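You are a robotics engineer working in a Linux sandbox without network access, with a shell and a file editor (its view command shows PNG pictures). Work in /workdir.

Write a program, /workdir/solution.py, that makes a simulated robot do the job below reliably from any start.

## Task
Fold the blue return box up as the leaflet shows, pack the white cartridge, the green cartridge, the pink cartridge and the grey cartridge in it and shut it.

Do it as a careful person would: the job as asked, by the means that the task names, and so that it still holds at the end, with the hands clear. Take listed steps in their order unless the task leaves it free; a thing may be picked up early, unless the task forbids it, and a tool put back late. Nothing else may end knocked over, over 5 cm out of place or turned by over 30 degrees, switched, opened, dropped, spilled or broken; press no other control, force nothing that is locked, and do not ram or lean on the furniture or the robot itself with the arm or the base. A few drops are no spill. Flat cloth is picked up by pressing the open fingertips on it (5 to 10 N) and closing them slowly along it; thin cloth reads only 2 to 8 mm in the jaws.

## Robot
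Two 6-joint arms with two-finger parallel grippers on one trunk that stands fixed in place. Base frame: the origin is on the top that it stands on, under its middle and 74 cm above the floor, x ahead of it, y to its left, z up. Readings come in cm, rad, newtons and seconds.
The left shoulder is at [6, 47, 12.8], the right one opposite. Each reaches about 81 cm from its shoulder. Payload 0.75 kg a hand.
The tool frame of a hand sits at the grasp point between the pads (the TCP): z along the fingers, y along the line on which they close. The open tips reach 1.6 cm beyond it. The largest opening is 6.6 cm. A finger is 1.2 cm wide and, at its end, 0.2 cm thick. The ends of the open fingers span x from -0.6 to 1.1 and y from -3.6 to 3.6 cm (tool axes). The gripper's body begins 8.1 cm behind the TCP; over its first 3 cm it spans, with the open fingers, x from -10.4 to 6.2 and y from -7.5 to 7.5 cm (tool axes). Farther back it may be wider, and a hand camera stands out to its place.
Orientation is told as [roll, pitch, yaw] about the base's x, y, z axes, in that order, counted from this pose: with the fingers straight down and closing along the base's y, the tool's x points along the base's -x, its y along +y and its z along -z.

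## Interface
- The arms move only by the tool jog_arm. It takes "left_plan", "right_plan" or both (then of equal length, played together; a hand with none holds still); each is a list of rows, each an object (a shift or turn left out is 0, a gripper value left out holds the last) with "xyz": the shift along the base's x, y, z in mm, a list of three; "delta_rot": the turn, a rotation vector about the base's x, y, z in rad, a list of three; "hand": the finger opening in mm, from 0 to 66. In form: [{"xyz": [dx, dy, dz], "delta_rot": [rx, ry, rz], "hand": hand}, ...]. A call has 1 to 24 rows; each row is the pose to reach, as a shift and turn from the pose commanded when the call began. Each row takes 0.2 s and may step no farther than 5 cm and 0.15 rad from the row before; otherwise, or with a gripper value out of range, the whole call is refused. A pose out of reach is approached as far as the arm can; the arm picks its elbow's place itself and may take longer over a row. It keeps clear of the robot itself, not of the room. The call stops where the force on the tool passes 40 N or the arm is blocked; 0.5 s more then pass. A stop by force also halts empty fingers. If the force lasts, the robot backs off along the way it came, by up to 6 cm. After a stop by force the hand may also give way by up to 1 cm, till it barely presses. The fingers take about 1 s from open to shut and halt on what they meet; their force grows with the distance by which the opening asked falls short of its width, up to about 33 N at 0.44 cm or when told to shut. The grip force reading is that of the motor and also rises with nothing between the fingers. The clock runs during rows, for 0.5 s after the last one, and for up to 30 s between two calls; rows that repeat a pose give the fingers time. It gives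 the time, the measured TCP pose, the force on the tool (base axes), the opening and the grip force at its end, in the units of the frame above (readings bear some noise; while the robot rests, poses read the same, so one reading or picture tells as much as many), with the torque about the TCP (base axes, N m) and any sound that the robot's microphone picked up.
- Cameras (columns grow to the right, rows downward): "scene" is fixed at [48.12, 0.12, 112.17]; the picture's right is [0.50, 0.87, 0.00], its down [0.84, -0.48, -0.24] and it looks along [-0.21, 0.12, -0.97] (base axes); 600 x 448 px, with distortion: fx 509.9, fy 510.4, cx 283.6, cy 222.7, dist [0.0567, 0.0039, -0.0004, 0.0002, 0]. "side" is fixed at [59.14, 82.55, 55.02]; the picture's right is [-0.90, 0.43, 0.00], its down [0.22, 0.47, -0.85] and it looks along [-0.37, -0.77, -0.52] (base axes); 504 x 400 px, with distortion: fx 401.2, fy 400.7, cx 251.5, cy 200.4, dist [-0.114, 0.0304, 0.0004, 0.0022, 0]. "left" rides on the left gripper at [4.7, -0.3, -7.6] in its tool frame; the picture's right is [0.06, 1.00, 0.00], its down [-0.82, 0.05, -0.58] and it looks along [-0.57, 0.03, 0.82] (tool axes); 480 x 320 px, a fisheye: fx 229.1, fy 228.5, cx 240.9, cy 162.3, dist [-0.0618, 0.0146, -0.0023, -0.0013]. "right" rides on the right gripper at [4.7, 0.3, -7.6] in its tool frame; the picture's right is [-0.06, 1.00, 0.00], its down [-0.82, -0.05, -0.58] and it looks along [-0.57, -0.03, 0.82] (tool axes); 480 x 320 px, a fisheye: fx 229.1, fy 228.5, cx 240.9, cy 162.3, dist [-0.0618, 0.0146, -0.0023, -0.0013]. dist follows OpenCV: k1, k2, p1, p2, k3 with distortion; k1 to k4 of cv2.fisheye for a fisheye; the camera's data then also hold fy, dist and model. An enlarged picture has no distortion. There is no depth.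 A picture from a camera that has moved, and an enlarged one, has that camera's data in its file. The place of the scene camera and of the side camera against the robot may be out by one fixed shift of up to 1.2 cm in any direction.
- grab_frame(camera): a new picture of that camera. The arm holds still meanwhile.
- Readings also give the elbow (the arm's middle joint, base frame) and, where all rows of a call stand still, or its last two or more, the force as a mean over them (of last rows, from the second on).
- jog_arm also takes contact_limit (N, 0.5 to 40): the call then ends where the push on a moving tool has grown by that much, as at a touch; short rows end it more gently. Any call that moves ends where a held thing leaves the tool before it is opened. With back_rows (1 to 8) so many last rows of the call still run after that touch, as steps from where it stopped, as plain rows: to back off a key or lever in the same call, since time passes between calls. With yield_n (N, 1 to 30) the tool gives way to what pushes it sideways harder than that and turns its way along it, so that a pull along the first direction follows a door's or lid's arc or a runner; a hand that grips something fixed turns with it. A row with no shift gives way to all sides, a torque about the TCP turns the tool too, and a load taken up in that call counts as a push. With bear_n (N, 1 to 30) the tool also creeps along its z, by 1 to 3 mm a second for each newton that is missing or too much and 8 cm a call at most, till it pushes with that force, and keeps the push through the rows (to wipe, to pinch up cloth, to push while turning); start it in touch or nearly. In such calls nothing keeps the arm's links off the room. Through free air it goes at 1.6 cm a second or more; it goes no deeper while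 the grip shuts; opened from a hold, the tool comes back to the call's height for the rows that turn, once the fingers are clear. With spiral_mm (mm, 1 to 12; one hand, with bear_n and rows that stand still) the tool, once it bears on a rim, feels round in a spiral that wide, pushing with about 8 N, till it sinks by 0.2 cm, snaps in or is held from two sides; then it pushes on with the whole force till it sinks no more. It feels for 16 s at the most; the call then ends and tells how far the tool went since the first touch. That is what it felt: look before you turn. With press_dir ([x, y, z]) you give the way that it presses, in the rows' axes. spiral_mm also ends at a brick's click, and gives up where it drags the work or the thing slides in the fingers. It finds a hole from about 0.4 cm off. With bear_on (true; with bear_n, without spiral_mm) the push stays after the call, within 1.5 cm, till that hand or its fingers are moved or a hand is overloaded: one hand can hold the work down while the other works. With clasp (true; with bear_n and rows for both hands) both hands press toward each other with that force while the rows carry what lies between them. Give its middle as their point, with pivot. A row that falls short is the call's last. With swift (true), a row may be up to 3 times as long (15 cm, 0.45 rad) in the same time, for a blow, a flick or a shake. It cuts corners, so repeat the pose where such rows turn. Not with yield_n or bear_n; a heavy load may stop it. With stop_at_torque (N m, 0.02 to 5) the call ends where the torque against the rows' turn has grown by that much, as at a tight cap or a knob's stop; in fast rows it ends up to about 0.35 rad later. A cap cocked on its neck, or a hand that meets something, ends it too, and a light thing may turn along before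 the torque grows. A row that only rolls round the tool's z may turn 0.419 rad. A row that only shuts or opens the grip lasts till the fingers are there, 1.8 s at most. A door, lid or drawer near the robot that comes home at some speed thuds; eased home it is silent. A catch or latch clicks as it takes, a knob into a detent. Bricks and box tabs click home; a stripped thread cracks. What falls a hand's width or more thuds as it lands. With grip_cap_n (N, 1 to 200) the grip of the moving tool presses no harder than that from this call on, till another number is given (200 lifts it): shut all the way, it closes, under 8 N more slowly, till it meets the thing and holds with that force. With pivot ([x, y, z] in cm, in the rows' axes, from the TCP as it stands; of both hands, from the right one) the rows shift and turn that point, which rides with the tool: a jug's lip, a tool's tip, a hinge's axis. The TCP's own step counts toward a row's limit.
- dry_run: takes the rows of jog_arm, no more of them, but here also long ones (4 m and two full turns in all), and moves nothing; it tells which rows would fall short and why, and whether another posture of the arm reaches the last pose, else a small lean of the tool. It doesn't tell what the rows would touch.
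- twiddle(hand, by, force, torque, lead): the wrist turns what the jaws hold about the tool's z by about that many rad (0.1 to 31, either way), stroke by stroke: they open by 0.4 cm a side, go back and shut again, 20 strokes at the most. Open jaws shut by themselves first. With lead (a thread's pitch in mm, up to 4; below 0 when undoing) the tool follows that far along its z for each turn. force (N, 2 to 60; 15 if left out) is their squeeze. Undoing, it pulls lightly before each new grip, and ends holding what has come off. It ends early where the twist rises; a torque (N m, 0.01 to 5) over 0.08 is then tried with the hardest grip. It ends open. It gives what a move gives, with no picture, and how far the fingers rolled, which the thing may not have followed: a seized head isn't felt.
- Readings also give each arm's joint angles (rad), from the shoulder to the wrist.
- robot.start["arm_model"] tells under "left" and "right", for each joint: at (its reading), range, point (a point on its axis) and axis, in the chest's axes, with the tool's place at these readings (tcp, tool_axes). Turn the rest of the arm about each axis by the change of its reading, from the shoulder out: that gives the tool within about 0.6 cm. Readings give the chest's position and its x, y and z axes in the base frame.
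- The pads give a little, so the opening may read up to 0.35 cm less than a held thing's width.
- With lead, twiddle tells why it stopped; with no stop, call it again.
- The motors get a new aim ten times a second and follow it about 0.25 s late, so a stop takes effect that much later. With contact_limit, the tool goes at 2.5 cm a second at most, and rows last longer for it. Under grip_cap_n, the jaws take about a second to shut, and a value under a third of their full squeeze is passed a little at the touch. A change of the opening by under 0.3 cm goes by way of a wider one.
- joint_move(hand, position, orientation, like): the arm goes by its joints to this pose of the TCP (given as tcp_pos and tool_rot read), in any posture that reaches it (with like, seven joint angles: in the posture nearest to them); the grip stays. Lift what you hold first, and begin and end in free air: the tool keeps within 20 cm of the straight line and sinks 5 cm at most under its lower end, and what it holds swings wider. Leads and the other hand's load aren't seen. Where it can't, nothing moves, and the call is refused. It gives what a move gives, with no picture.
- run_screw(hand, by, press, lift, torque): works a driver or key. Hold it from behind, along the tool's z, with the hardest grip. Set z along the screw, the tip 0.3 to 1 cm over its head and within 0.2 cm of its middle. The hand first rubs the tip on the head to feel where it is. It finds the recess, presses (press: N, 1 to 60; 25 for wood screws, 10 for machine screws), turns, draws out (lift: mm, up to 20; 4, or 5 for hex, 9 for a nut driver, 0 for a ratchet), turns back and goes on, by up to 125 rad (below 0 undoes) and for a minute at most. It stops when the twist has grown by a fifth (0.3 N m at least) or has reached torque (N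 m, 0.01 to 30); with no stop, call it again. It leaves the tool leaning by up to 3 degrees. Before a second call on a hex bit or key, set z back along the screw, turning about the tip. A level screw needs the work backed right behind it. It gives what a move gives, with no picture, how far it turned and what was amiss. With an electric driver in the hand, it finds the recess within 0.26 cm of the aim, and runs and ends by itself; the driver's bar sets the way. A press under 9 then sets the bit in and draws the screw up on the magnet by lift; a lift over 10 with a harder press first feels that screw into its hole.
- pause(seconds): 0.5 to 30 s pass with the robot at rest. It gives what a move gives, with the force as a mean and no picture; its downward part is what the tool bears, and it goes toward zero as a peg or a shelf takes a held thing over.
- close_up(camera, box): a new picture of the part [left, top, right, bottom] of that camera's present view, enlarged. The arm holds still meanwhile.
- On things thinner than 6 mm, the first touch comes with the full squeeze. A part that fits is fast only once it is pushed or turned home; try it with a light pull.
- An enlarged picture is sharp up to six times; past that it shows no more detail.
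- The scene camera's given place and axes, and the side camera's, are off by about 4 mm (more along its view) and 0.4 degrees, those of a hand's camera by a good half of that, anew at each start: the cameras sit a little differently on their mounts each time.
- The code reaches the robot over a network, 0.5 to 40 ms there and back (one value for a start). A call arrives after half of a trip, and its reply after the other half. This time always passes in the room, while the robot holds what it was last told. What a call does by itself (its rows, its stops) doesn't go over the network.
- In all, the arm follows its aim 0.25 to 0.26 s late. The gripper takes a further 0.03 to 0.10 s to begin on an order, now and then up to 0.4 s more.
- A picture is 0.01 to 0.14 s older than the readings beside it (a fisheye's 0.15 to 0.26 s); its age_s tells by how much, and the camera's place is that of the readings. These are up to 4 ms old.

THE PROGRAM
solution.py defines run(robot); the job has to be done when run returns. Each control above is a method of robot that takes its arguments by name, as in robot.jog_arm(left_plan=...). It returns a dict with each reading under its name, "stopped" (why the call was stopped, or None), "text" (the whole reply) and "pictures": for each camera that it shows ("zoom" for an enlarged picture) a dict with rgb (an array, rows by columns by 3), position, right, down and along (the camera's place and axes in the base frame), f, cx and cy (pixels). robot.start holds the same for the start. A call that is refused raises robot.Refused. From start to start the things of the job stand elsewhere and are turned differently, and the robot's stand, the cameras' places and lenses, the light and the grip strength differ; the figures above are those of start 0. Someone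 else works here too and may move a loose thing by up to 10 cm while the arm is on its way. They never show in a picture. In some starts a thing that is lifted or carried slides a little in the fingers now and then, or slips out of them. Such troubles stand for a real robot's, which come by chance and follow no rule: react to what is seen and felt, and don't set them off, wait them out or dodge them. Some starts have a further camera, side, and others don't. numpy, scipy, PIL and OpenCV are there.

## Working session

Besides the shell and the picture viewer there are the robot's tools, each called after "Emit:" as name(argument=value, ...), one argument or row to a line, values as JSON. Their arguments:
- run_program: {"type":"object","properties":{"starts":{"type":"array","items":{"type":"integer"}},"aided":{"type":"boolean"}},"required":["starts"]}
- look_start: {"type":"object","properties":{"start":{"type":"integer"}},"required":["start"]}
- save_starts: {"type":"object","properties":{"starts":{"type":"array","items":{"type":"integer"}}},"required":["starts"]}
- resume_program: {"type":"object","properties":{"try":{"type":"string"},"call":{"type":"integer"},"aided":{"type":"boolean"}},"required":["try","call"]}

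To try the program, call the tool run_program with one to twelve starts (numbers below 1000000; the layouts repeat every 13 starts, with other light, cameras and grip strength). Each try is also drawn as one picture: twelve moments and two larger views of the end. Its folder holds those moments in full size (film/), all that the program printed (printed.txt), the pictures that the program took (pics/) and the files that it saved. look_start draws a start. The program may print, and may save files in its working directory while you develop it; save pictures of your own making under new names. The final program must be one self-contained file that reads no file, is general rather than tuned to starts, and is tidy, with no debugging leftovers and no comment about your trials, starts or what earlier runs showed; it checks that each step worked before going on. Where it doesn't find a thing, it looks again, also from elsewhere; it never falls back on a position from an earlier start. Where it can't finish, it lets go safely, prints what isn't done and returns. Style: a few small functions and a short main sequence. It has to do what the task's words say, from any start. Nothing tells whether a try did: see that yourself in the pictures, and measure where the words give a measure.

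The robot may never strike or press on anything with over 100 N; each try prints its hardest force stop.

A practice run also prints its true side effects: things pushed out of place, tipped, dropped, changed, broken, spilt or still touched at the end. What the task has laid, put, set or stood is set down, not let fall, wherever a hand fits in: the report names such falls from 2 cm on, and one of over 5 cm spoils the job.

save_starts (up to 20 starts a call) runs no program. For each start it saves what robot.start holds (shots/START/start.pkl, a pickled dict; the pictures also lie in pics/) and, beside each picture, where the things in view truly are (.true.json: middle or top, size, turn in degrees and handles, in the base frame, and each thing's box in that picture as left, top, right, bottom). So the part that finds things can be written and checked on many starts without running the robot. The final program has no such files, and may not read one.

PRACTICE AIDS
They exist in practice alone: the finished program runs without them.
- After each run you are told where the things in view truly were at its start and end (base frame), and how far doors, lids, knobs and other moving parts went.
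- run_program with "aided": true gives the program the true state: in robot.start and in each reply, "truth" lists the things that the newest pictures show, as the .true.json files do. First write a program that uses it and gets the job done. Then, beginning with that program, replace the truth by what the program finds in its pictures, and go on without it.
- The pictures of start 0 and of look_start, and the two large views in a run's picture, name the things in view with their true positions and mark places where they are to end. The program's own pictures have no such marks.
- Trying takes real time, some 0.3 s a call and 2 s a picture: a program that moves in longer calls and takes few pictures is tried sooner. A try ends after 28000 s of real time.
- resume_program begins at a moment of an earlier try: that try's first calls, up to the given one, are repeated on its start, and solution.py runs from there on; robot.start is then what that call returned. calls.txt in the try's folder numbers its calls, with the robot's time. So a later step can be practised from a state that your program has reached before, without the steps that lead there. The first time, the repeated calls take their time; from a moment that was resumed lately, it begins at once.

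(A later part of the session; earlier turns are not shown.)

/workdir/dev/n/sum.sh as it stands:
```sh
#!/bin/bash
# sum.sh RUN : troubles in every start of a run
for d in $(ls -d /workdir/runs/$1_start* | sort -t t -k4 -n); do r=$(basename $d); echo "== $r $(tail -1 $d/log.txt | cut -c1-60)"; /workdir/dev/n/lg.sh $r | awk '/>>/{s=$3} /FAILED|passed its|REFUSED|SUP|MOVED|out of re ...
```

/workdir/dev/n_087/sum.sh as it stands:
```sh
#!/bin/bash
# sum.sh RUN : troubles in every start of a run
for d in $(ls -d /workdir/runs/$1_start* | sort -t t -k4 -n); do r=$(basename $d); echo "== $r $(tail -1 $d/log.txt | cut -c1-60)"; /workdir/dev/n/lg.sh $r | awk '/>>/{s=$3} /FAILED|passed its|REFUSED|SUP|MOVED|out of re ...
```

Emit:
run_program(
  starts=[16,17,18,19,20,22,24,25],
  aided=true,
)

```text
start 16: the program ran to its end; ended at 1069 s after 816 calls; force stops 1, the hardest at 40 N; side effects: none; picture: runs/089_start16/film.png
truly, at the start (base frame, cm): blue return box middle [25.6, -5.8, 0.2], turned 63.0 degrees; white cartridge middle [29.5, 45.2, 1.5], turned -153.0 degrees; blue return box inside top [25.3, -5.6, 0.3], turned 63.0 degrees; green cartridge middle [32.2, 39.1, 1.5], turned -159.0 degrees; pink cartridge middle [35.0, 33.0, 1.5], turned -153.0 degrees; grey cartridge middle [37.8, 26.9, 1.5], turned -159.0 degrees; small filter tray middle [33.6, 36.1, 0.6], turned -156.0 degrees; blue return box left front ear middle [28.1, -22.2, 0.2], turned to -0.0 degrees (shut 90.0, open 0.0); blue return box left inner wall middle [16.1, -24.4, 0.2], turned to 0.0 degrees (shut 90.0, open 0.0); blue return box left wall top middle [17.6, -21.3, 0.2], turned to 0.0 degrees (shut 90.0, open 0.0); blue return box right inner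 wall middle [35.2, 12.8, 0.2], turned to 0.0 degrees (shut 90.0, open 0.0); blue return box left outer wall middle [19.2, -18.2, 0.2], turned to 0.0 degrees (shut 90.0, open 0.0); blue return box front wall middle [34.3, -10.3, 0.2], turned to 0.0 degrees (shut 90.0, open 0.0); blue return box right wall top middle [33.6, 9.8, 0.2], turned to 0.0 degrees (shut 90.0, open 0.0); blue return box right back ear middle [23.2, 10.6, 0.2], turned to 0.0 degrees (shut 90.0, open 0.0); blue return box right lid wing middle [13.7, 13.9, 0.2], turned to 0.0 degrees (shut 90.0, open 0.0)
truly, at the end (base frame, cm): blue return box middle [26.8, -3.2, 0.2], turned 80.0 degrees; white cartridge middle [23.5, -8.2, 1.4], turned 172.0 degrees; blue return box inside top [26.4, -3.1, 0.3], turned 80.0 degrees; green cartridge middle [24.5, -1.1, 1.4], turned 173.0 degrees; pink cartridge middle [29.2, -5.6, 1.4], turned 170.0 degrees; grey cartridge middle [30.6, 1.3, 1.4], turned 170.0 degrees; small filter tray middle [33.6, 36.1, 0.6], turned -156.0 degrees; blue return box left wall top middle [24.9, -13.5, 6.4], turned to 93.6 degrees (shut 90.0, open 0.0); blue return box left front ear middle [28.6, -14.2, 3.2], turned to 89.6 degrees (shut 90.0, open 0.0); blue return box left outer wall middle [24.8, -13.8, 3.3], turned to 89.6 degrees (shut 90.0, open 0.0); blue return box left inner wall middle [25.0, -13.1, 3.3], turned to 85.7 degrees (shut 90.0, open 0.0); blue return box left lid wing middle [25.1, -12.5, 3.9], turned to 95.6 degrees (shut 90.0, open 0.0); blue return box left back ear middle [21.4, -12.9, 3.1], turned to 89.6 degrees (shut 90.0, open 0.0); blue return box right wall top middle [28.6, 7.2, 6.4], turned to 91.6 degrees (shut 90.0, open 0.0); blue return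 box right back ear middle [25.1, 7.8, 3.1], turned to 89.6 degrees (shut 90.0, open 0.0); blue return box right outer wall middle [28.7, 7.5, 3.3], turned to 89.6 degrees (shut 90.0, open 0.0)
truly, parts that move: blue return box left front ear turns from 90 (shut) to 0 (open) degrees: -0 at the start, -18.5 to 125 on the way, 89.6 at the end; blue return box left inner wall turns from 90 (shut) to 0 (open) degrees: 0 at the start, 0 to 111.1 on the way, 85.7 at the end; blue return box left wall top turns from 90 (shut) to 0 (open) degrees: 0 at the start, -0.4 to 98.4 on the way, 93.6 at the end; blue return box right inner wall turns from 90 (shut) to 0 (open) degrees: 0 at the start, 0 to 111.5 on the way, 87.8 at the end; blue return box left outer wall turns from 90 (shut) to 0 (open) degrees: 0 at the start, -5.7 to 90.7 on the way, 89.6 at the end; blue return box front wall turns from 90 (shut) to 0 (open) degrees: 0 at the start, 0 to 92.1 on the way, 89.1 at the end; blue return box right wall top turns from 90 (shut) to 0 (open) degrees: 0 at the start, -0.1 to 98.2 on the way, 91.6 at the end; blue return box right back ear turns from 90 (shut) to 0 (open) degrees: 0 at the start, -21.4 to 122.3 on the way, 89.6 at the end
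Trying again: the flat box did not slide to its place.
Trying again: the cartridge is no longer where it was.
calls 816

start 17: the program ran to its end; ended at 1043 s after 793 calls; force stops 1, the hardest at 40 N; side effects: none; picture: runs/089_start17/film.png
truly, at the start (base frame, cm): blue return box middle [24.5, -1.9, 0.2], turned 71.0 degrees; white cartridge middle [17.7, 34.9, 1.5], turned -85.0 degrees; blue return box inside top [24.1, -1.8, 0.3], turned 71.0 degrees; green cartridge middle [24.4, 35.1, 1.5], turned -91.0 degrees; pink cartridge middle [31.1, 35.3, 1.5], turned -85.0 degrees; grey cartridge middle [37.8, 35.5, 1.5], turned -91.0 degrees; small filter tray middle [27.7, 35.2, 0.6], turned -88.0 degrees; blue return box left front ear middle [29.1, -17.8, 0.2], turned to -0.0 degrees (shut 90.0, open 0.0); blue return box right inner wall middle [31.4, 17.8, 0.2], turned to 0.0 degrees (shut 90.0, open 0.0); blue return box left inner wall middle [17.5, -21.7, 0.2], turned to 0.0 degrees (shut 90.0, open 0.0); blue return box left wall top middle [18.7, -18.4, 0.2], turned to 0.0 degrees (shut 90.0, open 0.0); blue return box right wall top middle [30.3, 14.6, 0.2], turned to 0.0 degrees (shut 90.0, open 0.0); blue return box left outer wall middle [19.8, -15.1, 0.2], turned to 0.0 degrees (shut 90.0, open 0.0); blue return box right back ear middle [19.8, 14.0, 0.2], turned to 0.0 degrees (shut 90.0, open 0.0); blue return box right outer wall middle [29.1, 11.3, 0.2], turned to 0.0 degrees (shut 90.0, open 0.0)
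truly, at the end (base frame, cm): blue return box middle [26.8, -3.4, 0.2], turned 87.0 degrees; white cartridge middle [23.8, -7.9, 1.4], turned -2.0 degrees; blue return box inside top [26.4, -3.4, 0.3], turned 87.0 degrees; green cartridge middle [24.0, -1.3, 1.4], turned -3.0 degrees; pink cartridge middle [29.2, -5.2, 1.4], turned -2.0 degrees; grey cartridge middle [29.5, 1.4, 1.4], turned -1.0 degrees; small filter tray middle [27.7, 35.2, 0.6], turned -88.0 degrees; blue return box left lid wing middle [26.3, -12.9, 9.3], turned to 94.0 degrees (shut 90.0, open 0.0); blue return box left wall top middle [26.3, -13.9, 6.4], turned to 93.4 degrees (shut 90.0, open 0.0); blue return box left outer wall middle [26.3, -14.3, 3.3], turned to 89.6 degrees (shut 90.0, open 0.0); blue return box left front ear middle [30.2, -14.1, 3.4], turned to 89.5 degrees (shut 90.0, open 0.0); blue return box left inner wall middle [26.3, -13.5, 3.3], turned to 85.9 degrees (shut 90.0, open 0.0); blue return box left back ear middle [22.7, -13.7, 3.1], turned to 89.6 degrees (shut 90.0, open 0.0); blue return box right lid wing middle [27.1, 5.7, 9.3], turned to 103.3 degrees (shut 90.0, open 0.0); blue return box right wall top middle [27.3, 7.1, 6.4], turned to 92.4 degrees (shut 90.0, open 0.0); blue return box tuck flap middle [32.5, -3.7, 14.6], turned to 57.2 degrees (shut 90.0, open 0.0)
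truly, parts that move: blue return box left front ear turns from 90 (shut) to 0 (open) degrees: -0 at the start, -19 to 125.8 on the way, 89.5 at the end; blue return box right inner wall turns from 90 (shut) to 0 (open) degrees: 0 at the start, 0 to 109.2 on the way, 87 at the end; blue return box left inner wall turns from 90 (shut) to 0 (open) degrees: 0 at the start, 0 to 111.4 on the way, 85.9 at the end; blue return box left wall top turns from 90 (shut) to 0 (open) degrees: 0 at the start, -0.4 to 98.1 on the way, 93.4 at the end; blue return box right wall top turns from 90 (shut) to 0 (open) degrees: 0 at the start, -0.6 to 98.2 on the way, 92.4 at the end; blue return box left outer wall turns from 90 (shut) to 0 (open) degrees: 0 at the start, -4.8 to 90.6 on the way, 89.6 at the end; blue return box right back ear turns from 90 (shut) to 0 (open) degrees: 0 at the start, -22.1 to 123.9 on the way, 89.6 at the end; blue return box right outer wall turns from 90 (shut) to 0 (open) degrees: 0 at the start, -0.2 to 90.5 on the way, 89.6 at the end
Trying again: the flat box did not slide to its place.
Stopped: the tuck flap has not gone in. Not done: shutting the lid.
calls 793

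start 18: the program ran to its end; ended at 1115 s after 854 calls; force stops 1, the hardest at 40 N; side effects: none; picture: runs/089_start18/film.png
truly, at the start (base frame, cm): blue return box middle [24.2, -4.3, 0.2], turned 99.0 degrees; white cartridge middle [29.7, 25.7, 1.5], turned 16.0 degrees; blue return box inside top [23.8, -4.4, 0.3], turned 99.0 degrees; green cartridge middle [28.2, 32.3, 1.5], turned 10.0 degrees; pink cartridge middle [26.7, 38.8, 1.5], turned 16.0 degrees; grey cartridge middle [25.2, 45.3, 1.5], turned 10.0 degrees; small filter tray middle [27.5, 35.5, 0.6], turned 13.0 degrees; blue return box left inner wall middle [27.6, -25.0, 0.2], turned to 0.0 degrees (shut 90.0, open 0.0); blue return box left wall top middle [27.0, -21.6, 0.2], turned to 0.0 degrees (shut 90.0, open 0.0); blue return box left front ear middle [35.9, -16.1, 0.2], turned to -0.0 degrees (shut 90.0, open 0.0); blue return box left outer wall middle [26.5, -18.1, 0.2], turned to 0.0 degrees (shut 90.0, open 0.0); blue return box right inner wall middle [20.8, 16.3, 0.2], turned to 0.0 degrees (shut 90.0, open 0.0); blue return box left back ear middle [16.8, -19.2, 0.2], turned to 0.0 degrees (shut 90.0, open 0.0); blue return box right wall top middle [21.4, 12.9, 0.2], turned to 0.0 degrees (shut 90.0, open 0.0); blue return box right front ear middle [31.6, 10.5, 0.2], turned to -0.0 degrees (shut 90.0, open 0.0)
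truly, at the end (base frame, cm): blue return box middle [25.0, -2.6, 0.2], turned 87.0 degrees; white cartridge middle [22.2, -7.0, 1.4], turned -3.0 degrees; blue return box inside top [24.6, -2.6, 0.3], turned 87.0 degrees; green cartridge middle [22.2, -0.6, 1.4], turned -3.0 degrees; pink cartridge middle [28.0, 2.2, 1.4], turned -3.0 degrees; grey cartridge middle [27.5, -3.8, 1.4], turned -3.0 degrees; small filter tray middle [27.5, 35.5, 0.6], turned 13.0 degrees; blue return box left wall top middle [24.5, -13.1, 6.4], turned to 93.6 degrees (shut 90.0, open 0.0); blue return box left outer wall middle [24.5, -13.5, 3.3], turned to 89.6 degrees (shut 90.0, open 0.0); blue return box left front ear middle [28.2, -13.3, 3.2], turned to 89.6 degrees (shut 90.0, open 0.0); blue return box left inner wall middle [24.5, -12.8, 3.3], turned to 85.7 degrees (shut 90.0, open 0.0); blue return box left back ear middle [20.9, -13.0, 3.2], turned to 89.6 degrees (shut 90.0, open 0.0); blue return box left lid wing middle [24.5, -12.1, 3.9], turned to 95.1 degrees (shut 90.0, open 0.0); blue return box right wall top middle [25.5, 7.9, 6.4], turned to 91.8 degrees (shut 90.0, open 0.0); blue return box right outer wall middle [25.5, 8.2, 3.3], turned to 89.6 degrees (shut 90.0, open 0.0); blue return box right back ear middle [21.9, 8.0, 3.2], turned to 89.6 degrees (shut 90.0, open 0.0)
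truly, parts that move: blue return box left inner wall turns from 90 (shut) to 0 (open) degrees: 0 at the start, 0 to 108.6 on the way, 85.7 at the end; blue return box left wall top turns from 90 (shut) to 0 (open) degrees: 0 at the start, -0.4 to 99.7 on the way, 93.6 at the end; blue return box left front ear turns from 90 (shut) to 0 (open) degrees: -0 at the start, -17.9 to 91.1 on the way, 89.6 at the end; blue return box left outer wall turns from 90 (shut) to 0 (open) degrees: 0 at the start, -2.8 to 90.5 on the way, 89.6 at the end; blue return box right inner wall turns from 90 (shut) to 0 (open) degrees: 0 at the start, 0 to 111.3 on the way, 87.6 at the end; blue return box left back ear turns from 90 (shut) to 0 (open) degrees: 0 at the start, -7.9 to 123.3 on the way, 89.6 at the end; blue return box right wall top turns from 90 (shut) to 0 (open) degrees: 0 at the start, -0.4 to 98.3 on the way, 91.8 at the end; blue return box right front ear turns from 90 (shut) to 0 (open) degrees: -0 at the start, -21.9 to 100.9 on the way, 89.6 at the end
Trying again: the flat box did not slide to its place.
Trying again: the lid does not stay down.
Trying again: the lid does not stay down.
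Stopped: the lid does not stay down. Not done: shutting the lid.
calls 854

start 19: the program ran to its end; ended at 308 s after 228 calls; force stops 0; side effects: none; picture: runs/089_start19/film.png
truly, at the start (base frame, cm): blue return box middle [26.6, -2.1, 0.2], turned 98.0 degrees; white cartridge middle [36.8, 40.4, 1.5], turned 115.0 degrees; blue return box inside top [26.2, -2.2, 0.3], turned 98.0 degrees; green cartridge middle [30.6, 37.9, 1.5], turned 109.0 degrees; pink cartridge middle [24.4, 35.3, 1.5], turned 115.0 degrees; grey cartridge middle [18.2, 32.8, 1.5], turned 109.0 degrees; small filter tray middle [27.5, 36.6, 0.6], turned 112.0 degrees; blue return box right inner wall middle [23.6, 18.6, 0.2], turned to 0.0 degrees (shut 90.0, open 0.0); blue return box right wall top middle [24.1, 15.2, 0.2], turned to 0.0 degrees (shut 90.0, open 0.0); blue return box left inner wall middle [29.6, -22.8, 0.2], turned to 0.0 degrees (shut 90.0, open 0.0); blue return box right front ear middle [34.3, 12.6, 0.2], turned to -0.0 degrees (shut 90.0, open 0.0); blue return box right outer wall middle [24.6, 11.7, 0.2], turned to 0.0 degrees (shut 90.0, open 0.0); blue return box left wall top middle [29.1, -19.4, 0.2], turned to 0.0 degrees (shut 90.0, open 0.0); blue return box right back ear middle [15.1, 9.8, 0.2], turned to 0.0 degrees (shut 90.0, open 0.0); blue return box left outer wall middle [28.6, -16.0, 0.2], turned to 0.0 degrees (shut 90.0, open 0.0); blue return box left front ear middle [38.1, -14.1, 0.2], turned to -0.0 degrees (shut 90.0, open 0.0)
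truly, at the end (base frame, cm): blue return box middle [27.2, -19.4, 0.2], turned 92.0 degrees; white cartridge middle [36.8, 40.4, 1.5], turned 115.0 degrees; blue return box inside top [26.8, -19.4, 0.3], turned 92.0 degrees; green cartridge middle [30.6, 37.9, 1.5], turned 109.0 degrees; pink cartridge middle [24.4, 35.3, 1.5], turned 115.0 degrees; grey cartridge middle [18.2, 32.8, 1.5], turned 109.0 degrees; blue return box left lid wing middle [15.6, -31.9, 11.9], turned to 0.3 degrees (shut 90.0, open 0.0); blue return box left inner wall middle [28.0, -40.3, 0.2], turned to 0.3 degrees (shut 90.0, open 0.0); blue return box left back ear middle [19.8, -33.1, 2.9], turned to -0.9 degrees (shut 90.0, open 0.0); blue return box left wall top middle [27.9, -36.8, 0.2], turned to -0.3 degrees (shut 90.0, open 0.0); small filter tray middle [27.5, 36.6, 0.6], turned 112.0 degrees; blue return box left outer wall middle [27.7, -33.3, 0.2], turned to 0.0 degrees (shut 90.0, open 0.0); blue return box left front ear middle [37.3, -32.5, 0.7], turned to 1.1 degrees (shut 90.0, open 0.0); blue return box tuck flap middle [11.3, -20.0, 20.2], turned to -0.0 degrees (shut 90.0, open 0.0); blue return box lid middle [15.2, -19.8, 11.8], turned to -0.2 degrees (shut 90.0, open 0.0); blue return box back wall middle [19.2, -19.7, 3.0], turned to 65.4 degrees (shut 90.0, open 0.0)
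truly, parts that move: blue return box right inner wall turns from 90 (shut) to 0 (open) degrees: 0 at the start, -0.1 to 0 on the way, -0 at the end; blue return box right wall top turns from 90 (shut) to 0 (open) degrees: 0 at the start, 0 to 0.4 on the way, 0.2 at the end; blue return box left inner wall turns from 90 (shut) to 0 (open) degrees: 0 at the start, 0 to 1.4 on the way, 0.3 at the end; blue return box right front ear turns from 90 (shut) to 0 (open) degrees: -0 at the start, -0 to 46.5 on the way, 19.6 at the end; blue return box right outer wall turns from 90 (shut) to 0 (open) degrees: 0 at the start, -0.2 to 0.7 on the way, 0.3 at the end; blue return box left wall top turns from 90 (shut) to 0 (open) degrees: 0 at the start, -0.4 to 0.8 on the way, -0.3 at the end; blue return box right back ear turns from 90 (shut) to 0 (open) degrees: 0 at the start, -22.1 to 43.4 on the way, 2.6 at the end; blue return box left outer wall turns from 90 (shut) to 0 (open) degrees: 0 at the start, -2.9 to 1.8 on the way, 0 at the end
Trying again: the flat box did not slide to its place.
Trying again: the front wall does not stand.
Trying again: the front wall does not stand.
Stopped: the front wall does not stand. Not done: the front and back walls, the left end wall, the right end wall, packing, the lid's wings, shutting the lid.
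calls 228

start 20: the program ran to its end; ended at 768 s after 604 calls; force stops 1, the hardest at 40 N; side effects: none; picture: runs/089_start20/film.png
truly, at the start (base frame, cm): blue return box middle [26.3, -7.9, 0.2], turned 114.0 degrees; white cartridge middle [30.5, 45.3, 1.5], turned 151.0 degrees; blue return box inside top [25.9, -8.1, 0.3], turned 114.0 degrees; green cartridge middle [26.9, 39.7, 1.5], turned 145.0 degrees; pink cartridge middle [23.3, 34.0, 1.5], turned 151.0 degrees; grey cartridge middle [19.7, 28.4, 1.5], turned 145.0 degrees; blue return box left inner wall middle [34.7, -27.1, 0.2], turned to 0.0 degrees (shut 90.0, open 0.0); small filter tray middle [25.1, 36.8, 0.6], turned 148.0 degrees; blue return box left wall top middle [33.3, -24.0, 0.2], turned to 0.0 degrees (shut 90.0, open 0.0); blue return box left outer wall middle [31.9, -20.8, 0.2], turned to 0.0 degrees (shut 90.0, open 0.0); blue return box left back ear middle [22.8, -24.2, 0.2], turned to 0.0 degrees (shut 90.0, open 0.0); blue return box left front ear middle [40.6, -16.4, 0.2], turned to -0.0 degrees (shut 90.0, open 0.0); blue return box left lid wing middle [13.2, -26.8, 0.2], turned to 0.0 degrees (shut 90.0, open 0.0); blue return box right front ear middle [29.7, 8.3, 0.2], turned to -0.0 degrees (shut 90.0, open 0.0); blue return box right inner wall middle [17.9, 11.2, 0.2], turned to 0.0 degrees (shut 90.0, open 0.0); blue return box right wall top middle [19.3, 8.1, 0.2], turned to 0.0 degrees (shut 90.0, open 0.0)
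truly, at the end (base frame, cm): blue return box middle [28.4, 0.2, 0.2], turned 144.0 degrees; white cartridge middle [30.6, -5.2, 1.4], turned -127.0 degrees; blue return box inside top [28.2, -0.1, 0.3], turned 144.0 degrees; green cartridge middle [25.3, -1.4, 1.4], turned -126.0 degrees; pink cartridge middle [23.3, 34.0, 1.5], turned 151.0 degrees; grey cartridge middle [19.7, 28.4, 1.5], turned 145.0 degrees; small filter tray middle [25.1, 36.8, 0.6], turned 148.0 degrees; blue return box left lid wing middle [34.2, -12.3, 13.1], turned to -1.0 degrees (shut 90.0, open 0.0); blue return box tuck flap middle [24.4, -5.3, 22.2], turned to -0.0 degrees (shut 90.0, open 0.0); blue return box lid middle [24.5, -5.2, 13.0], turned to -0.9 degrees (shut 90.0, open 0.0); blue return box left back ear middle [34.8, -8.9, 3.2], turned to 89.6 degrees (shut 90.0, open 0.0); blue return box right front ear middle [22.1, 9.4, 3.2], turned to 89.6 degrees (shut 90.0, open 0.0); blue return box left wall top middle [36.9, -6.0, 6.4], turned to 92.7 degrees (shut 90.0, open 0.0); blue return box back wall middle [24.5, -5.2, 3.3], turned to 90.4 degrees (shut 90.0, open 0.0); blue return box right wall top middle [19.9, 6.4, 6.5], turned to 90.8 degrees (shut 90.0, open 0.0); blue return box left outer wall middle [37.2, -6.2, 3.3], turned to 89.6 degrees (shut 90.0, open 0.0)
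truly, parts that move: blue return box left inner wall turns from 90 (shut) to 0 (open) degrees: 0 at the start, 0 to 112.8 on the way, 86.6 at the end; blue return box left wall top turns from 90 (shut) to 0 (open) degrees: 0 at the start, -0.4 to 98.2 on the way, 92.7 at the end; blue return box left outer wall turns from 90 (shut) to 0 (open) degrees: 0 at the start, -6 to 90.5 on the way, 89.6 at the end; blue return box left back ear turns from 90 (shut) to 0 (open) degrees: 0 at the start, -10.4 to 125.4 on the way, 89.6 at the end; blue return box left front ear turns from 90 (shut) to 0 (open) degrees: -0 at the start, -19.5 to 122.2 on the way, 89.6 at the end; blue return box left lid wing turns from 90 (shut) to 0 (open) degrees: 0 at the start, -1.3 to 0.8 on the way, -1 at the end; blue return box right front ear turns from 90 (shut) to 0 (open) degrees: -0 at the start, -21.7 to 99.3 on the way, 89.6 at the end; blue return box right inner wall turns from 90 (shut) to 0 (open) degrees: 0 at the start, 0 to 111.2 on the way, 88.5 at the end
Stopped: a cartridge is not in sight. Not done: packing, the lid's wings, shutting the lid.
calls 604

start 22: the program ran to its end; ended at 359 s after 251 calls; force stops 2, the hardest at 40 N; side effects: none; picture: runs/089_start22/film.png
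truly, at the start (base frame, cm): blue return box middle [25.5, -5.5, 0.2], turned 64.0 degrees; white cartridge middle [30.4, 46.5, 1.5], turned 166.0 degrees; blue return box inside top [25.1, -5.4, 0.3], turned 64.0 degrees; green cartridge middle [28.5, 40.1, 1.5], turned 160.0 degrees; pink cartridge middle [26.6, 33.7, 1.5], turned 166.0 degrees; grey cartridge middle [24.6, 27.3, 1.5], turned 160.0 degrees; small filter tray middle [27.5, 36.9, 0.6], turned 163.0 degrees; blue return box left front ear middle [28.4, -21.9, 0.2], turned to -0.0 degrees (shut 90.0, open 0.0); blue return box left inner wall middle [16.4, -24.4, 0.2], turned to 0.0 degrees (shut 90.0, open 0.0); blue return box left wall top middle [17.9, -21.3, 0.2], turned to 0.0 degrees (shut 90.0, open 0.0); blue return box left outer wall middle [19.4, -18.1, 0.2], turned to 0.0 degrees (shut 90.0, open 0.0); blue return box front wall middle [34.3, -9.8, 0.2], turned to 0.0 degrees (shut 90.0, open 0.0); blue return box right inner wall middle [34.5, 13.3, 0.2], turned to 0.0 degrees (shut 90.0, open 0.0)
truly, at the end (base frame, cm): blue return box middle [29.8, -22.0, 0.2], turned 89.0 degrees; white cartridge middle [30.4, 46.5, 1.5], turned 166.0 degrees; blue return box inside top [29.4, -22.0, 0.3], turned 89.0 degrees; green cartridge middle [28.5, 40.1, 1.5], turned 160.0 degrees; pink cartridge middle [26.6, 33.7, 1.5], turned 166.0 degrees; grey cartridge middle [24.6, 27.3, 1.5], turned 160.0 degrees; blue return box left lid wing middle [15.8, -33.9, 10.9], turned to 0.1 degrees (shut 90.0, open 0.0); blue return box left back ear middle [21.5, -35.4, 2.8], turned to -0.9 degrees (shut 90.0, open 0.0); blue return box left inner wall middle [29.5, -42.9, 0.2], turned to 0.0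 degrees (shut 90.0, open 0.0); blue return box left wall top middle [29.6, -39.5, 0.2], turned to 0.0 degrees (shut 90.0, open 0.0); blue return box left front ear middle [37.0, -35.6, 3.1], turned to -2.9 degrees (shut 90.0, open 0.0); small filter tray middle [27.5, 36.9, 0.6], turned 163.0 degrees; blue return box left outer wall middle [29.6, -36.0, 0.2], turned to 0.1 degrees (shut 90.0, open 0.0); blue return box tuck flap middle [10.3, -21.7, 18.0], turned to -0.0 degrees (shut 90.0, open 0.0); blue return box lid middle [16.1, -21.8, 10.8], turned to -10.0 degrees (shut 90.0, open 0.0); blue return box back wall middle [21.6, -21.9, 2.9], turned to 61.5 degrees (shut 90.0, open 0.0)
truly, parts that move: blue return box left front ear turns from 90 (shut) to 0 (open) degrees: -0 at the start, -16.2 to 1.4 on the way, -2.9 at the end; blue return box left inner wall turns from 90 (shut) to 0 (open) degrees: 0 at the start, 0 to 0.8 on the way, 0 at the end; blue return box left wall top turns from 90 (shut) to 0 (open) degrees: 0 at the start, -0.5 to 0.6 on the way, 0 at the end; blue return box left outer wall turns from 90 (shut) to 0 (open) degrees: 0 at the start, -1.2 to 1.3 on the way, 0.1 at the end; blue return box front wall turns from 90 (shut) to 0 (open) degrees: 0 at the start, 0 to 92.1 on the way, 79.8 at the end; blue return box right inner wall turns from 90 (shut) to 0 (open) degrees: 0 at the start, 0 to 30.2 on the way, 11 at the end; blue return box left back ear turns from 90 (shut) to 0 (open) degrees: 0 at the start, -7.1 to 0.3 on the way, -0.9 at the end; blue return box left lid wing turns from 90 (shut) to 0 (open) degrees: 0 at the start, 0 to 0.1 on the way, 0.1 at the end
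Trying again: the end flap does not stay up.
Trying again: the end flap does not stay up.
Stopped: the end flap does not stay up. Not done: the left end wall, the right end wall, packing, the lid's wings, shutting the lid.
calls 251

start 24: the program ran to its end; ended at 1034 s after 769 calls; force stops 1, the hardest at 40 N; side effects: none; picture: runs/089_start24/film.png
truly, at the start (base frame, cm): blue return box middle [24.8, -9.1, 0.2], turned 115.0 degrees; white cartridge middle [13.1, 33.0, 1.5], turned -82.0 degrees; blue return box inside top [24.4, -9.3, 0.3], turned 115.0 degrees; green cartridge middle [19.8, 33.7, 1.5], turned -88.0 degrees; pink cartridge middle [26.5, 34.3, 1.5], turned -82.0 degrees; grey cartridge middle [33.2, 34.9, 1.5], turned -88.0 degrees; blue return box left inner wall middle [33.6, -28.1, 0.2], turned to 0.0 degrees (shut 90.0, open 0.0); blue return box left wall top middle [32.2, -25.0, 0.2], turned to 0.0 degrees (shut 90.0, open 0.0); small filter tray middle [23.2, 34.0, 0.6], turned -85.0 degrees; blue return box left outer wall middle [30.7, -21.8, 0.2], turned to 0.0 degrees (shut 90.0, open 0.0); blue return box left back ear middle [21.7, -25.4, 0.2], turned to 0.0 degrees (shut 90.0, open 0.0); blue return box left front ear middle [39.2, -17.3, 0.2], turned to -0.0 degrees (shut 90.0, open 0.0); blue return box left lid wing middle [12.1, -28.3, 0.2], turned to 0.0 degrees (shut 90.0, open 0.0); blue return box right front ear middle [27.9, 7.2, 0.2], turned to -0.0 degrees (shut 90.0, open 0.0); blue return box right inner wall middle [15.9, 9.8, 0.2], turned to 0.0 degrees (shut 90.0, open 0.0); blue return box right wall top middle [17.4, 6.7, 0.2], turned to 0.0 degrees (shut 90.0, open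 0.0)
truly, at the end (base frame, cm): blue return box middle [25.7, -3.6, 0.2], turned 84.0 degrees; white cartridge middle [22.4, -8.4, 1.4], turned -6.0 degrees; blue return box inside top [25.3, -3.5, 0.3], turned 84.0 degrees; green cartridge middle [22.8, -1.7, 1.4], turned -4.0 degrees; pink cartridge middle [28.0, -5.8, 1.4], turned -6.0 degrees; grey cartridge middle [28.7, 0.7, 1.4], turned -4.0 degrees; small filter tray middle [23.1, 34.0, 0.6], turned -85.0 degrees; blue return box left wall top middle [24.5, -14.0, 6.4], turned to 93.6 degrees (shut 90.0, open 0.0); blue return box left outer wall middle [24.5, -14.3, 3.3], turned to 89.6 degrees (shut 90.0, open 0.0); blue return box left front ear middle [28.2, -14.4, 3.2], turned to 89.6 degrees (shut 90.0, open 0.0); blue return box left inner wall middle [24.6, -13.6, 3.3], turned to 85.8 degrees (shut 90.0, open 0.0); blue return box left lid wing middle [24.7, -12.8, 3.9], turned to 101.1 degrees (shut 90.0, open 0.0); blue return box left back ear middle [21.0, -13.6, 3.1], turned to 89.6 degrees (shut 90.0, open 0.0); blue return box right wall top middle [26.9, 6.9, 6.4], turned to 92.3 degrees (shut 90.0, open 0.0); blue return box right outer wall middle [26.9, 7.2, 3.3], turned to 89.6 degrees (shut 90.0, open 0.0); blue return box right back ear middle [23.3, 7.3, 3.1], turned to 89.6 degrees (shut 90.0, open 0.0)
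truly, parts that move: blue return box left inner wall turns from 90 (shut) to 0 (open) degrees: 0 at the start, 0 to 110.3 on the way, 85.8 at the end; blue return box left wall top turns from 90 (shut) to 0 (open) degrees: 0 at the start, -0.5 to 98.2 on the way, 93.6 at the end; blue return box left outer wall turns from 90 (shut) to 0 (open) degrees: 0 at the start, -2.4 to 90.4 on the way, 89.6 at the end; blue return box left back ear turns from 90 (shut) to 0 (open) degrees: 0 at the start, -9.7 to 125 on the way, 89.6 at the end; blue return box left front ear turns from 90 (shut) to 0 (open) degrees: -0 at the start, -17.3 to 121.6 on the way, 89.6 at the end; blue return box left lid wing turns from 90 (shut) to 0 (open) degrees: 0 at the start, 0 to 172 on the way, 101.1 at the end; blue return box right front ear turns from 90 (shut) to 0 (open) degrees: -0 at the start, -20.9 to 91 on the way, 89.6 at the end; blue return box right inner wall turns from 90 (shut) to 0 (open) degrees: 0 at the start, 0 to 110.3 on the way, 87.1 at the end
calls 769

start 25: the program ran to its end; ended at 1048 s after 817 calls; force stops 0; side effects: none; picture: runs/089_start25/film.png
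truly, at the start (base frame, cm): blue return box middle [23.8, -3.0, 0.2], turned 84.0 degrees; white cartridge middle [25.3, 32.2, 1.5], turned 99.0 degrees; blue return box inside top [23.4, -2.9, 0.3], turned 84.0 degrees; green cartridge middle [18.7, 31.5, 1.5], turned 93.0 degrees; pink cartridge middle [12.0, 30.8, 1.5], turned 99.0 degrees; grey cartridge middle [5.4, 30.1, 1.5], turned 93.0 degrees; blue return box front wall middle [33.5, -4.0, 0.2], turned to 0.0 degrees (shut 90.0, open 0.0); blue return box right front ear middle [34.8, 9.4, 0.2], turned to -0.0 degrees (shut 90.0, open 0.0); blue return box right outer wall middle [25.2, 10.9, 0.2], turned to 0.0 degrees (shut 90.0, open 0.0); blue return box right wall top middle [25.6, 14.4, 0.2], turned to 0.0 degrees (shut 90.0, open 0.0); blue return box back wall middle [14.0, -2.0, 0.2], turned to -0.0 degrees (shut 90.0, open 0.0); blue return box right back ear middle [15.5, 11.4, 0.2], turned to 0.0 degrees (shut 90.0, open 0.0); blue return box left front ear middle [32.0, -17.4, 0.2], turned to -0.0 degrees (shut 90.0, open 0.0); blue return box right inner wall middle [26.0, 17.8, 0.2], turned to 0.0 degrees (shut 90.0, open 0.0); blue return box left outer wall middle [22.3, -16.9, 0.2], turned to 0.0 degrees (shut 90.0, open 0.0); blue return box left wall top middle [21.9, -20.4, 0.2], turned to 0.0 degrees (shut 90.0, open 0.0)
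truly, at the end (base frame, cm): blue return box middle [25.7, -3.2, 0.2], turned 86.0 degrees; white cartridge middle [22.2, -7.5, 1.4], turned 178.0 degrees; blue return box inside top [25.3, -3.2, 0.3], turned 86.0 degrees; green cartridge middle [22.9, -1.1, 1.4], turned 177.0 degrees; pink cartridge middle [28.2, -5.0, 1.4], turned 177.0 degrees; grey cartridge middle [28.4, 1.7, 1.4], turned 176.0 degrees; small filter tray middle [15.4, 31.1, 0.6], turned 96.0 degrees; blue return box left wall top middle [25.0, -13.7, 6.4], turned to 92.8 degrees (shut 90.0, open 0.0); blue return box left outer wall middle [24.9, -14.0, 3.3], turned to 89.6 degrees (shut 90.0, open 0.0); blue return box left front ear middle [28.6, -13.9, 3.2], turned to 89.6 degrees (shut 90.0, open 0.0); blue return box left inner wall middle [25.0, -13.3, 3.3], turned to 86.5 degrees (shut 90.0, open 0.0); blue return box left lid wing middle [25.0, -12.7, 3.9], turned to 94.6 degrees (shut 90.0, open 0.0); blue return box left back ear middle [21.4, -13.4, 3.1], turned to 89.6 degrees (shut 90.0, open 0.0); blue return box right wall top middle [26.3, 7.3, 6.5], turned to 84.4 degrees (shut 90.0, open 0.0); blue return box right outer wall middle [26.4, 7.6, 3.3], turned to 89.6 degrees (shut 90.0, open 0.0); blue return box right back ear middle [22.7, 7.5, 3.1], turned to 89.6 degrees (shut 90.0, open 0.0)
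truly, parts that move: blue return box front wall turns from 90 (shut) to 0 (open) degrees: 0 at the start, 0 to 92.1 on the way, 89.5 at the end; blue return box right front ear turns from 90 (shut) to 0 (open) degrees: -0 at the start, -21.4 to 101.6 on the way, 89.6 at the end; blue return box right outer wall turns from 90 (shut) to 0 (open) degrees: 0 at the start, 0 to 90.8 on the way, 89.6 at the end; blue return box right wall top turns from 90 (shut) to 0 (open) degrees: 0 at the start, 0 to 92.9 on the way, 84.4 at the end; blue return box back wall turns from 90 (shut) to 0 (open) degrees: -0 at the start, -0 to 92 on the way, 90.8 at the end; blue return box right back ear turns from 90 (shut) to 0 (open) degrees: 0 at the start, -20.7 to 123.4 on the way, 89.6 at the end; blue return box left front ear turns from 90 (shut) to 0 (open) degrees: -0 at the start, -18.6 to 92.3 on the way, 89.6 at the end; blue return box right inner wall turns from 90 (shut) to 0 (open) degrees: 0 at the start, 0 to 113.3 on the way, 95 at the end
Trying again: the cartridge is no longer where it was.
Trying again: the lid does not stay down.
Trying again: the lid does not stay down.
Stopped: the lid does not stay down. Not done: shutting the lid.
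calls 817
```

```bash
cd /workdir
dev/n/sum.sh 089 12
```

```text
== 089_start16 814    grip 2.51 r tip [-15.   -4.4  19. ] F [ 3.  1. -4.] g
square_up[] 24 look [25.4 -16.5 89] MOVED 2.6
square_up[] 24 FAILED square_up the flat box did not slide to its place
lift_end['left'] 221 ! stopped in row 24 (left hand): the force on the tool passed its limit at 40 N (the readings are from after 
look_at_flap['left'] 320 look l [29.1 -6.3 87.7] MOVED 2.4 L=1/-0 i+=10/9 o+=45 t+=9/7 be-=66/106 fe-=76/105
pick[[35.0, 599 FAILED pick the cartridge is no longer where it was
fold_tuck['.'] 747 look lr [25.2 -3.2 89.7] err [0.1 0.9 -0.3] tilt 3 MOVED 3.1 L=39/44 w+=170/172 T=55/64
== 089_start17 791    grip 2.5 r tip [-18.8  -3.7  12.7] F [ 3.  0. -6.] ga
square_up[] 22 FAILED square_up the flat box did not slide to its place
lift_end['left'] 227 ! stopped in row 24 (left hand): the force on the tool passed its limit at 40 N (the readings are from after 
look_at_flap['left'] 332 look l [29.5 -6.4 88.3] MOVED 2.7 L=-0/-0 i+=9/14 o+=49 t+=7 be-=67/106 fe-=75/122
drag['left', 442 look [27.2 3.2 90.7] tilt 3
leave_lid[] 766 look [27.6 -3.1 87.1] SUP 81.0 L=71/76 F=90/85 T=100/58
press_end['right', 785 FAILED leave_lid the tuck flap has not gone in
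press_end['right', 785 FAILED shut the tuck flap has not gone in
== 089_start18 852    grip 2.5 r tip [-15.1  -4.2  18.9] F [ 1. -0. -0.] ga
square_up[] 21 FAILED square_up the flat box did not slide to its place
lift_end['left'] 225 ! stopped in row 24 (left hand): the force on the tool passed its limit at 40 N (the readings are from after 
fold_tuck['.'] 774 look lr [25.9 -3.6 85.4] err [-0.2 0.3 -0.6] MOVED 2.6 B=85/90 L=41/38 w+=170/172 T=95/97
press_lid[] 818 FAILED press_lid the lid does not stay down
press_lid[] 832 FAILED press_lid the lid does not stay down
press_lid[] 846 FAILED press_lid the lid does not stay down
press_lid[] 846 FAILED shut the lid does not stay down
== 089_start19 226    grip 2.5 r tip [-20.1  -0.1   0.8] F [-4. -0. -0.] ga
square_up[] 23 FAILED square_up the flat box did not slide to its place
pry_ear[-1] 151 ! left hand out of reach, approached as far as the arm can: row 13 (row 13: joint 4 at its end (1 is at the should
pry_ear[-1] 156 FAILED fold_wall the front wall does not stand
pry_ear[-1] 182 ! left hand out of reach, approached as far as the arm can: row 12 (row 12: joint 4 at its end (1 is at the should
pry_ear[-1] 187 FAILED fold_wall the front wall does not stand
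pry_ear[-1] 215 ! left hand out of reach, approached as far as the arm can: row 11 (row 11: joint 4 at its end (1 is at the should
pry_ear[-1] 220 FAILED fold_wall the front wall does not stand
pry_ear[-1] 220 FAILED fold_walls the front wall does not stand
== 089_start20 602    grip 2.51 r tip [-24.1  35.9  24.1] F [ 1. -1. -7.] g
lift_end['left'] 198 ! stopped in row 24 (left hand): the force on the tool passed its limit at 40 N (the readings are from after 
look_at_flap['left'] 293 look l [28.9 -6.8 89.3] MOVED 2.8 L=2/-0 i+=13/12 o+=45 t+=9/8 be-=67/117 fe-=69/116
survey[] 596 FAILED survey a cartridge is not in sight
survey[] 596 FAILED pack a cartridge is not in sight
== 089_start22 250    lag [-2.2 -2.2 -0.2] r tip [-5.7 -8.5 12.3] F [ 0.  0
lift_end['left'] 199 ! stopped in row 4 (left hand): the force on the tool passed its limit at 40 N (the readings are from after t
lift_end['left'] 200 ! stopped in row 4 (left hand): the force on the tool passed its limit at 40 N (the readings are from after t
look_at_flap['left'] 204 look l [28.3 -20.8 90.5] MOVED 2.9 L=-9 i+=17/10 o+=2/0 t+=15/24
look_at_flap['left'] 204 FAILED lift_end the end flap does not stay up
look_at_flap['left'] 222 FAILED lift_end the end flap does not stay up
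look_at_flap['left'] 243 FAILED lift_end the end flap does not stay up
look_at_flap['left'] 243 FAILED fold_left_end the end flap does not stay up
== 089_start24 767    grip 2.53 r tip [-15.   -4.2  19. ] F [ 5.  1. -4.] g
lift_end['left'] 189 ! stopped in row 24 (left hand): the force on the tool passed its limit at 40 N (the readings are from after 
look_at_flap['left'] 286 look l [28.8 -6.7 88] MOVED 2.6 L=1/-0 i+=2/2 o+=49 t+=3/8 be-=67/108 fe-=71/106
drag['left', 622 look [26.2 -3.1 143.7] err [-0.8 -1.9 0.7] MOVED 2.4
drag['left', 625 look [29.3 0.1 92.7] err [-2.2 0.9 -0.3] SUP 63.0
fold_tuck['.'] 706 look lr [25.2 -3.9 86.2] err [-0.5 -0.5 0.2] MOVED 3.0 L=35/45 w+=170/172 T=68/67
== 089_start25 815    grip 2.52 r tip [-14.6  -4.4  19. ] F [-1. -1. -3.] g
push_ears['right'] 229 REFUSED joint_move it found no way there; nothing moved
pick[[12.2, 574 FAILED pick the cartridge is no longer where it was
fold_tuck['.'] 731 look lr [26.3 -3.5 85.3] MOVED 2.3 L=41/39 w+=170/172 T=97/100
press_lid[] 776 FAILED press_lid the lid does not stay down
press_lid[] 791 FAILED press_lid the lid does not stay down
press_lid[] 809 FAILED press_lid the lid does not stay down
press_lid[] 809 FAILED shut the lid does not stay down
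```

```bash
cd /workdir; for s in 16 17 18 20 24 25 22; do echo "=== $s"; dev/n/lg.sh 089_start$s | awk '/>> pry_end/{p=1} />> drag/{p=0} p' | grep -v ">> " | cut -c1-150 | head -14; done
```

```text
=== 16
200 bear 2 l tip [22.9 0.2 3] F [-1 2 10] gap 6.57
207 look l [27.5 -19.3 89.2] i+=14/12
221 ! stopped in row 24 (left hand): the force on the tool passed its limit at 40 N (the readings are from after the stop)
221 lag [2.2 -0.5 -1.5] l tip [7.3 -1 10.1] F [6 -7 4] gap 6.54
222 lag [0 -0.2 1.1] l tip [25.1 -0.7 10.8] F [8 -10 -5] gap 6.55
225 look l [28.1 -20.2 89] B=67/60 fe+=73/88 i+=8/14 o+=46/44 t+=8/7
=== 17
203 bear 2 l tip [23 0.1 3] F [1 2 9] gap 6.55
210 look l [27.6 -19.8 91.7] i+=11/12
227 ! stopped in row 24 (left hand): the force on the tool passed its limit at 40 N (the readings are from after the stop)
227 lag [1.3 -0 -1] l tip [6.4 -0.5 10.7] F [7 -10 3] gap 6.55
228 lag [-0.1 -0.3 1.4] l tip [24.9 -0.8 11.1] F [6 -11 -2] gap 6.58
231 look l [28.3 -20.9 91.8] B=67/61 L=2 fe+=76/90 i+=10/14 o+=45/45 t+=9/6
232 lag [-0.2 -0.5 1.3] l tip [26 -0.5 19] F [0 -1 -7] gap 6.58
=== 18
201 bear 2 l tip [23.1 0 3.1] F [-1 3 6] gap 6.52
208 look l [27.6 -19 91.2] i+=11/10
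225 ! stopped in row 24 (left hand): the force on the tool passed its limit at 40 N (the readings are from after the stop)
225 lag [1.9 -0.2 -1.2] l tip [6.9 -0.7 10.4] F [6 -10 3] gap 6.52
226 lag [-0.2 -0.3 1.7] l tip [24.9 -0.9 11.4] F [7 -11 -4] gap 6.54
229 look l [28.2 -19.8 91.2] B=68/60 fe+=74/90 i+=7/12 o+=47/45 t+=7/7
230 lag [-0.2 -0.5 1.4] l tip [25.7 -0.5 19.1] F [-1 -1 -8] gap 6.54
=== 20
177 bear 2 l tip [23 -0.1 3.1] F [0 3 9] gap 6.59
184 look l [27.7 -19.9 91.2] i+=12/12
198 ! stopped in row 24 (left hand): the force on the tool passed its limit at 40 N (the readings are from after the stop)
198 lag [1.9 -0.4 -1.3] l tip [7 -0.9 10.4] F [7 -10 4] gap 6.58
199 lag [-0.2 -0.2 1.5] l tip [24.9 -0.7 11.2] F [7 -11 -4] gap 6.61
202 look l [28.4 -20.7 90.7] B=69/61 fe+=76/88 i+=7/13 o+=48/45 t+=6/8
203 lag [-0.3 -0.4 1.4] l tip [25.7 -0 19.1] F [-2 -1 -8] gap 6.61
=== 24
169 bear 2 l tip [23 0.2 3.1] F [1 2 7] gap 6.55
176 look l [27.3 -18.8 93.1] B=68/67 i+=13/12
189 ! stopped in row 24 (left hand): the force on the tool passed its limit at 40 N (the readings are from after the stop)
189 lag [1.1 -0.3 -1] l tip [6.2 -0.8 10.7] F [5 -10 4] gap 6.47
193 look l [28.2 -20.1 92.9] B=68/62 fe+=73/88 i+=11/14 o+=45/45 t+=10/8
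194 lag [0.1 -0.6 0.9] l tip [26.5 -0.3 18.6] F [2 -1 -8] gap 6.55
=== 25
178 bear 2 l tip [23.1 0.1 3] F [2 1 8] gap 6.59
185 look l [27 -17.7 92.4] i+=13/12
206 look l [27 -17.8 92.7] B=67/61 L=1 fe+=73/88 i+=14/16 o+=43/44 t+=13/10
=== 22
177 bear 2 l tip [23.2 0.3 3.1] F [-2 3 11] gap 6.59
184 look l [26.5 -18.5 91.1] i+=9/10
199 ! stopped in row 4 (left hand): the force on the tool passed its limit at 40 N (the readings are from after the stop)
199 lag [1 -0.2 -0.4] l tip [20.9 -0.8 2.9] F [-1 0 2] gap 6.6
200 ! stopped in row 4 (left hand): the force on the tool passed its limit at 40 N (the readings are from after the stop)
200 lag [13.8 -0.4 -8.7] l tip [18.9 -0.9 2.8] F [6 -10 -2] gap 6.54
201 lag [-0.3 -0.4 1.5] l tip [24.7 -0.9 11.2] F [8 -10 -4] gap 6.59
204 look l [28.3 -20.8 90.5] MOVED 2.9 L=-9 i+=17/10 o+=2/0 t+=15/24
204 FAILED lift_end the end flap does not stay up
222 look l [28.2 -20.8 90] i+=21/11 o+=5/2 t+=24/40
222 FAILED lift_end the end flap does not stay up
243 look l [28.2 -20.7 89.9] tilt 1 i+=23/11 t+=26/41
243 FAILED lift_end the end flap does not stay up
243 FAILED fold_left_end the end flap does not stay up
```

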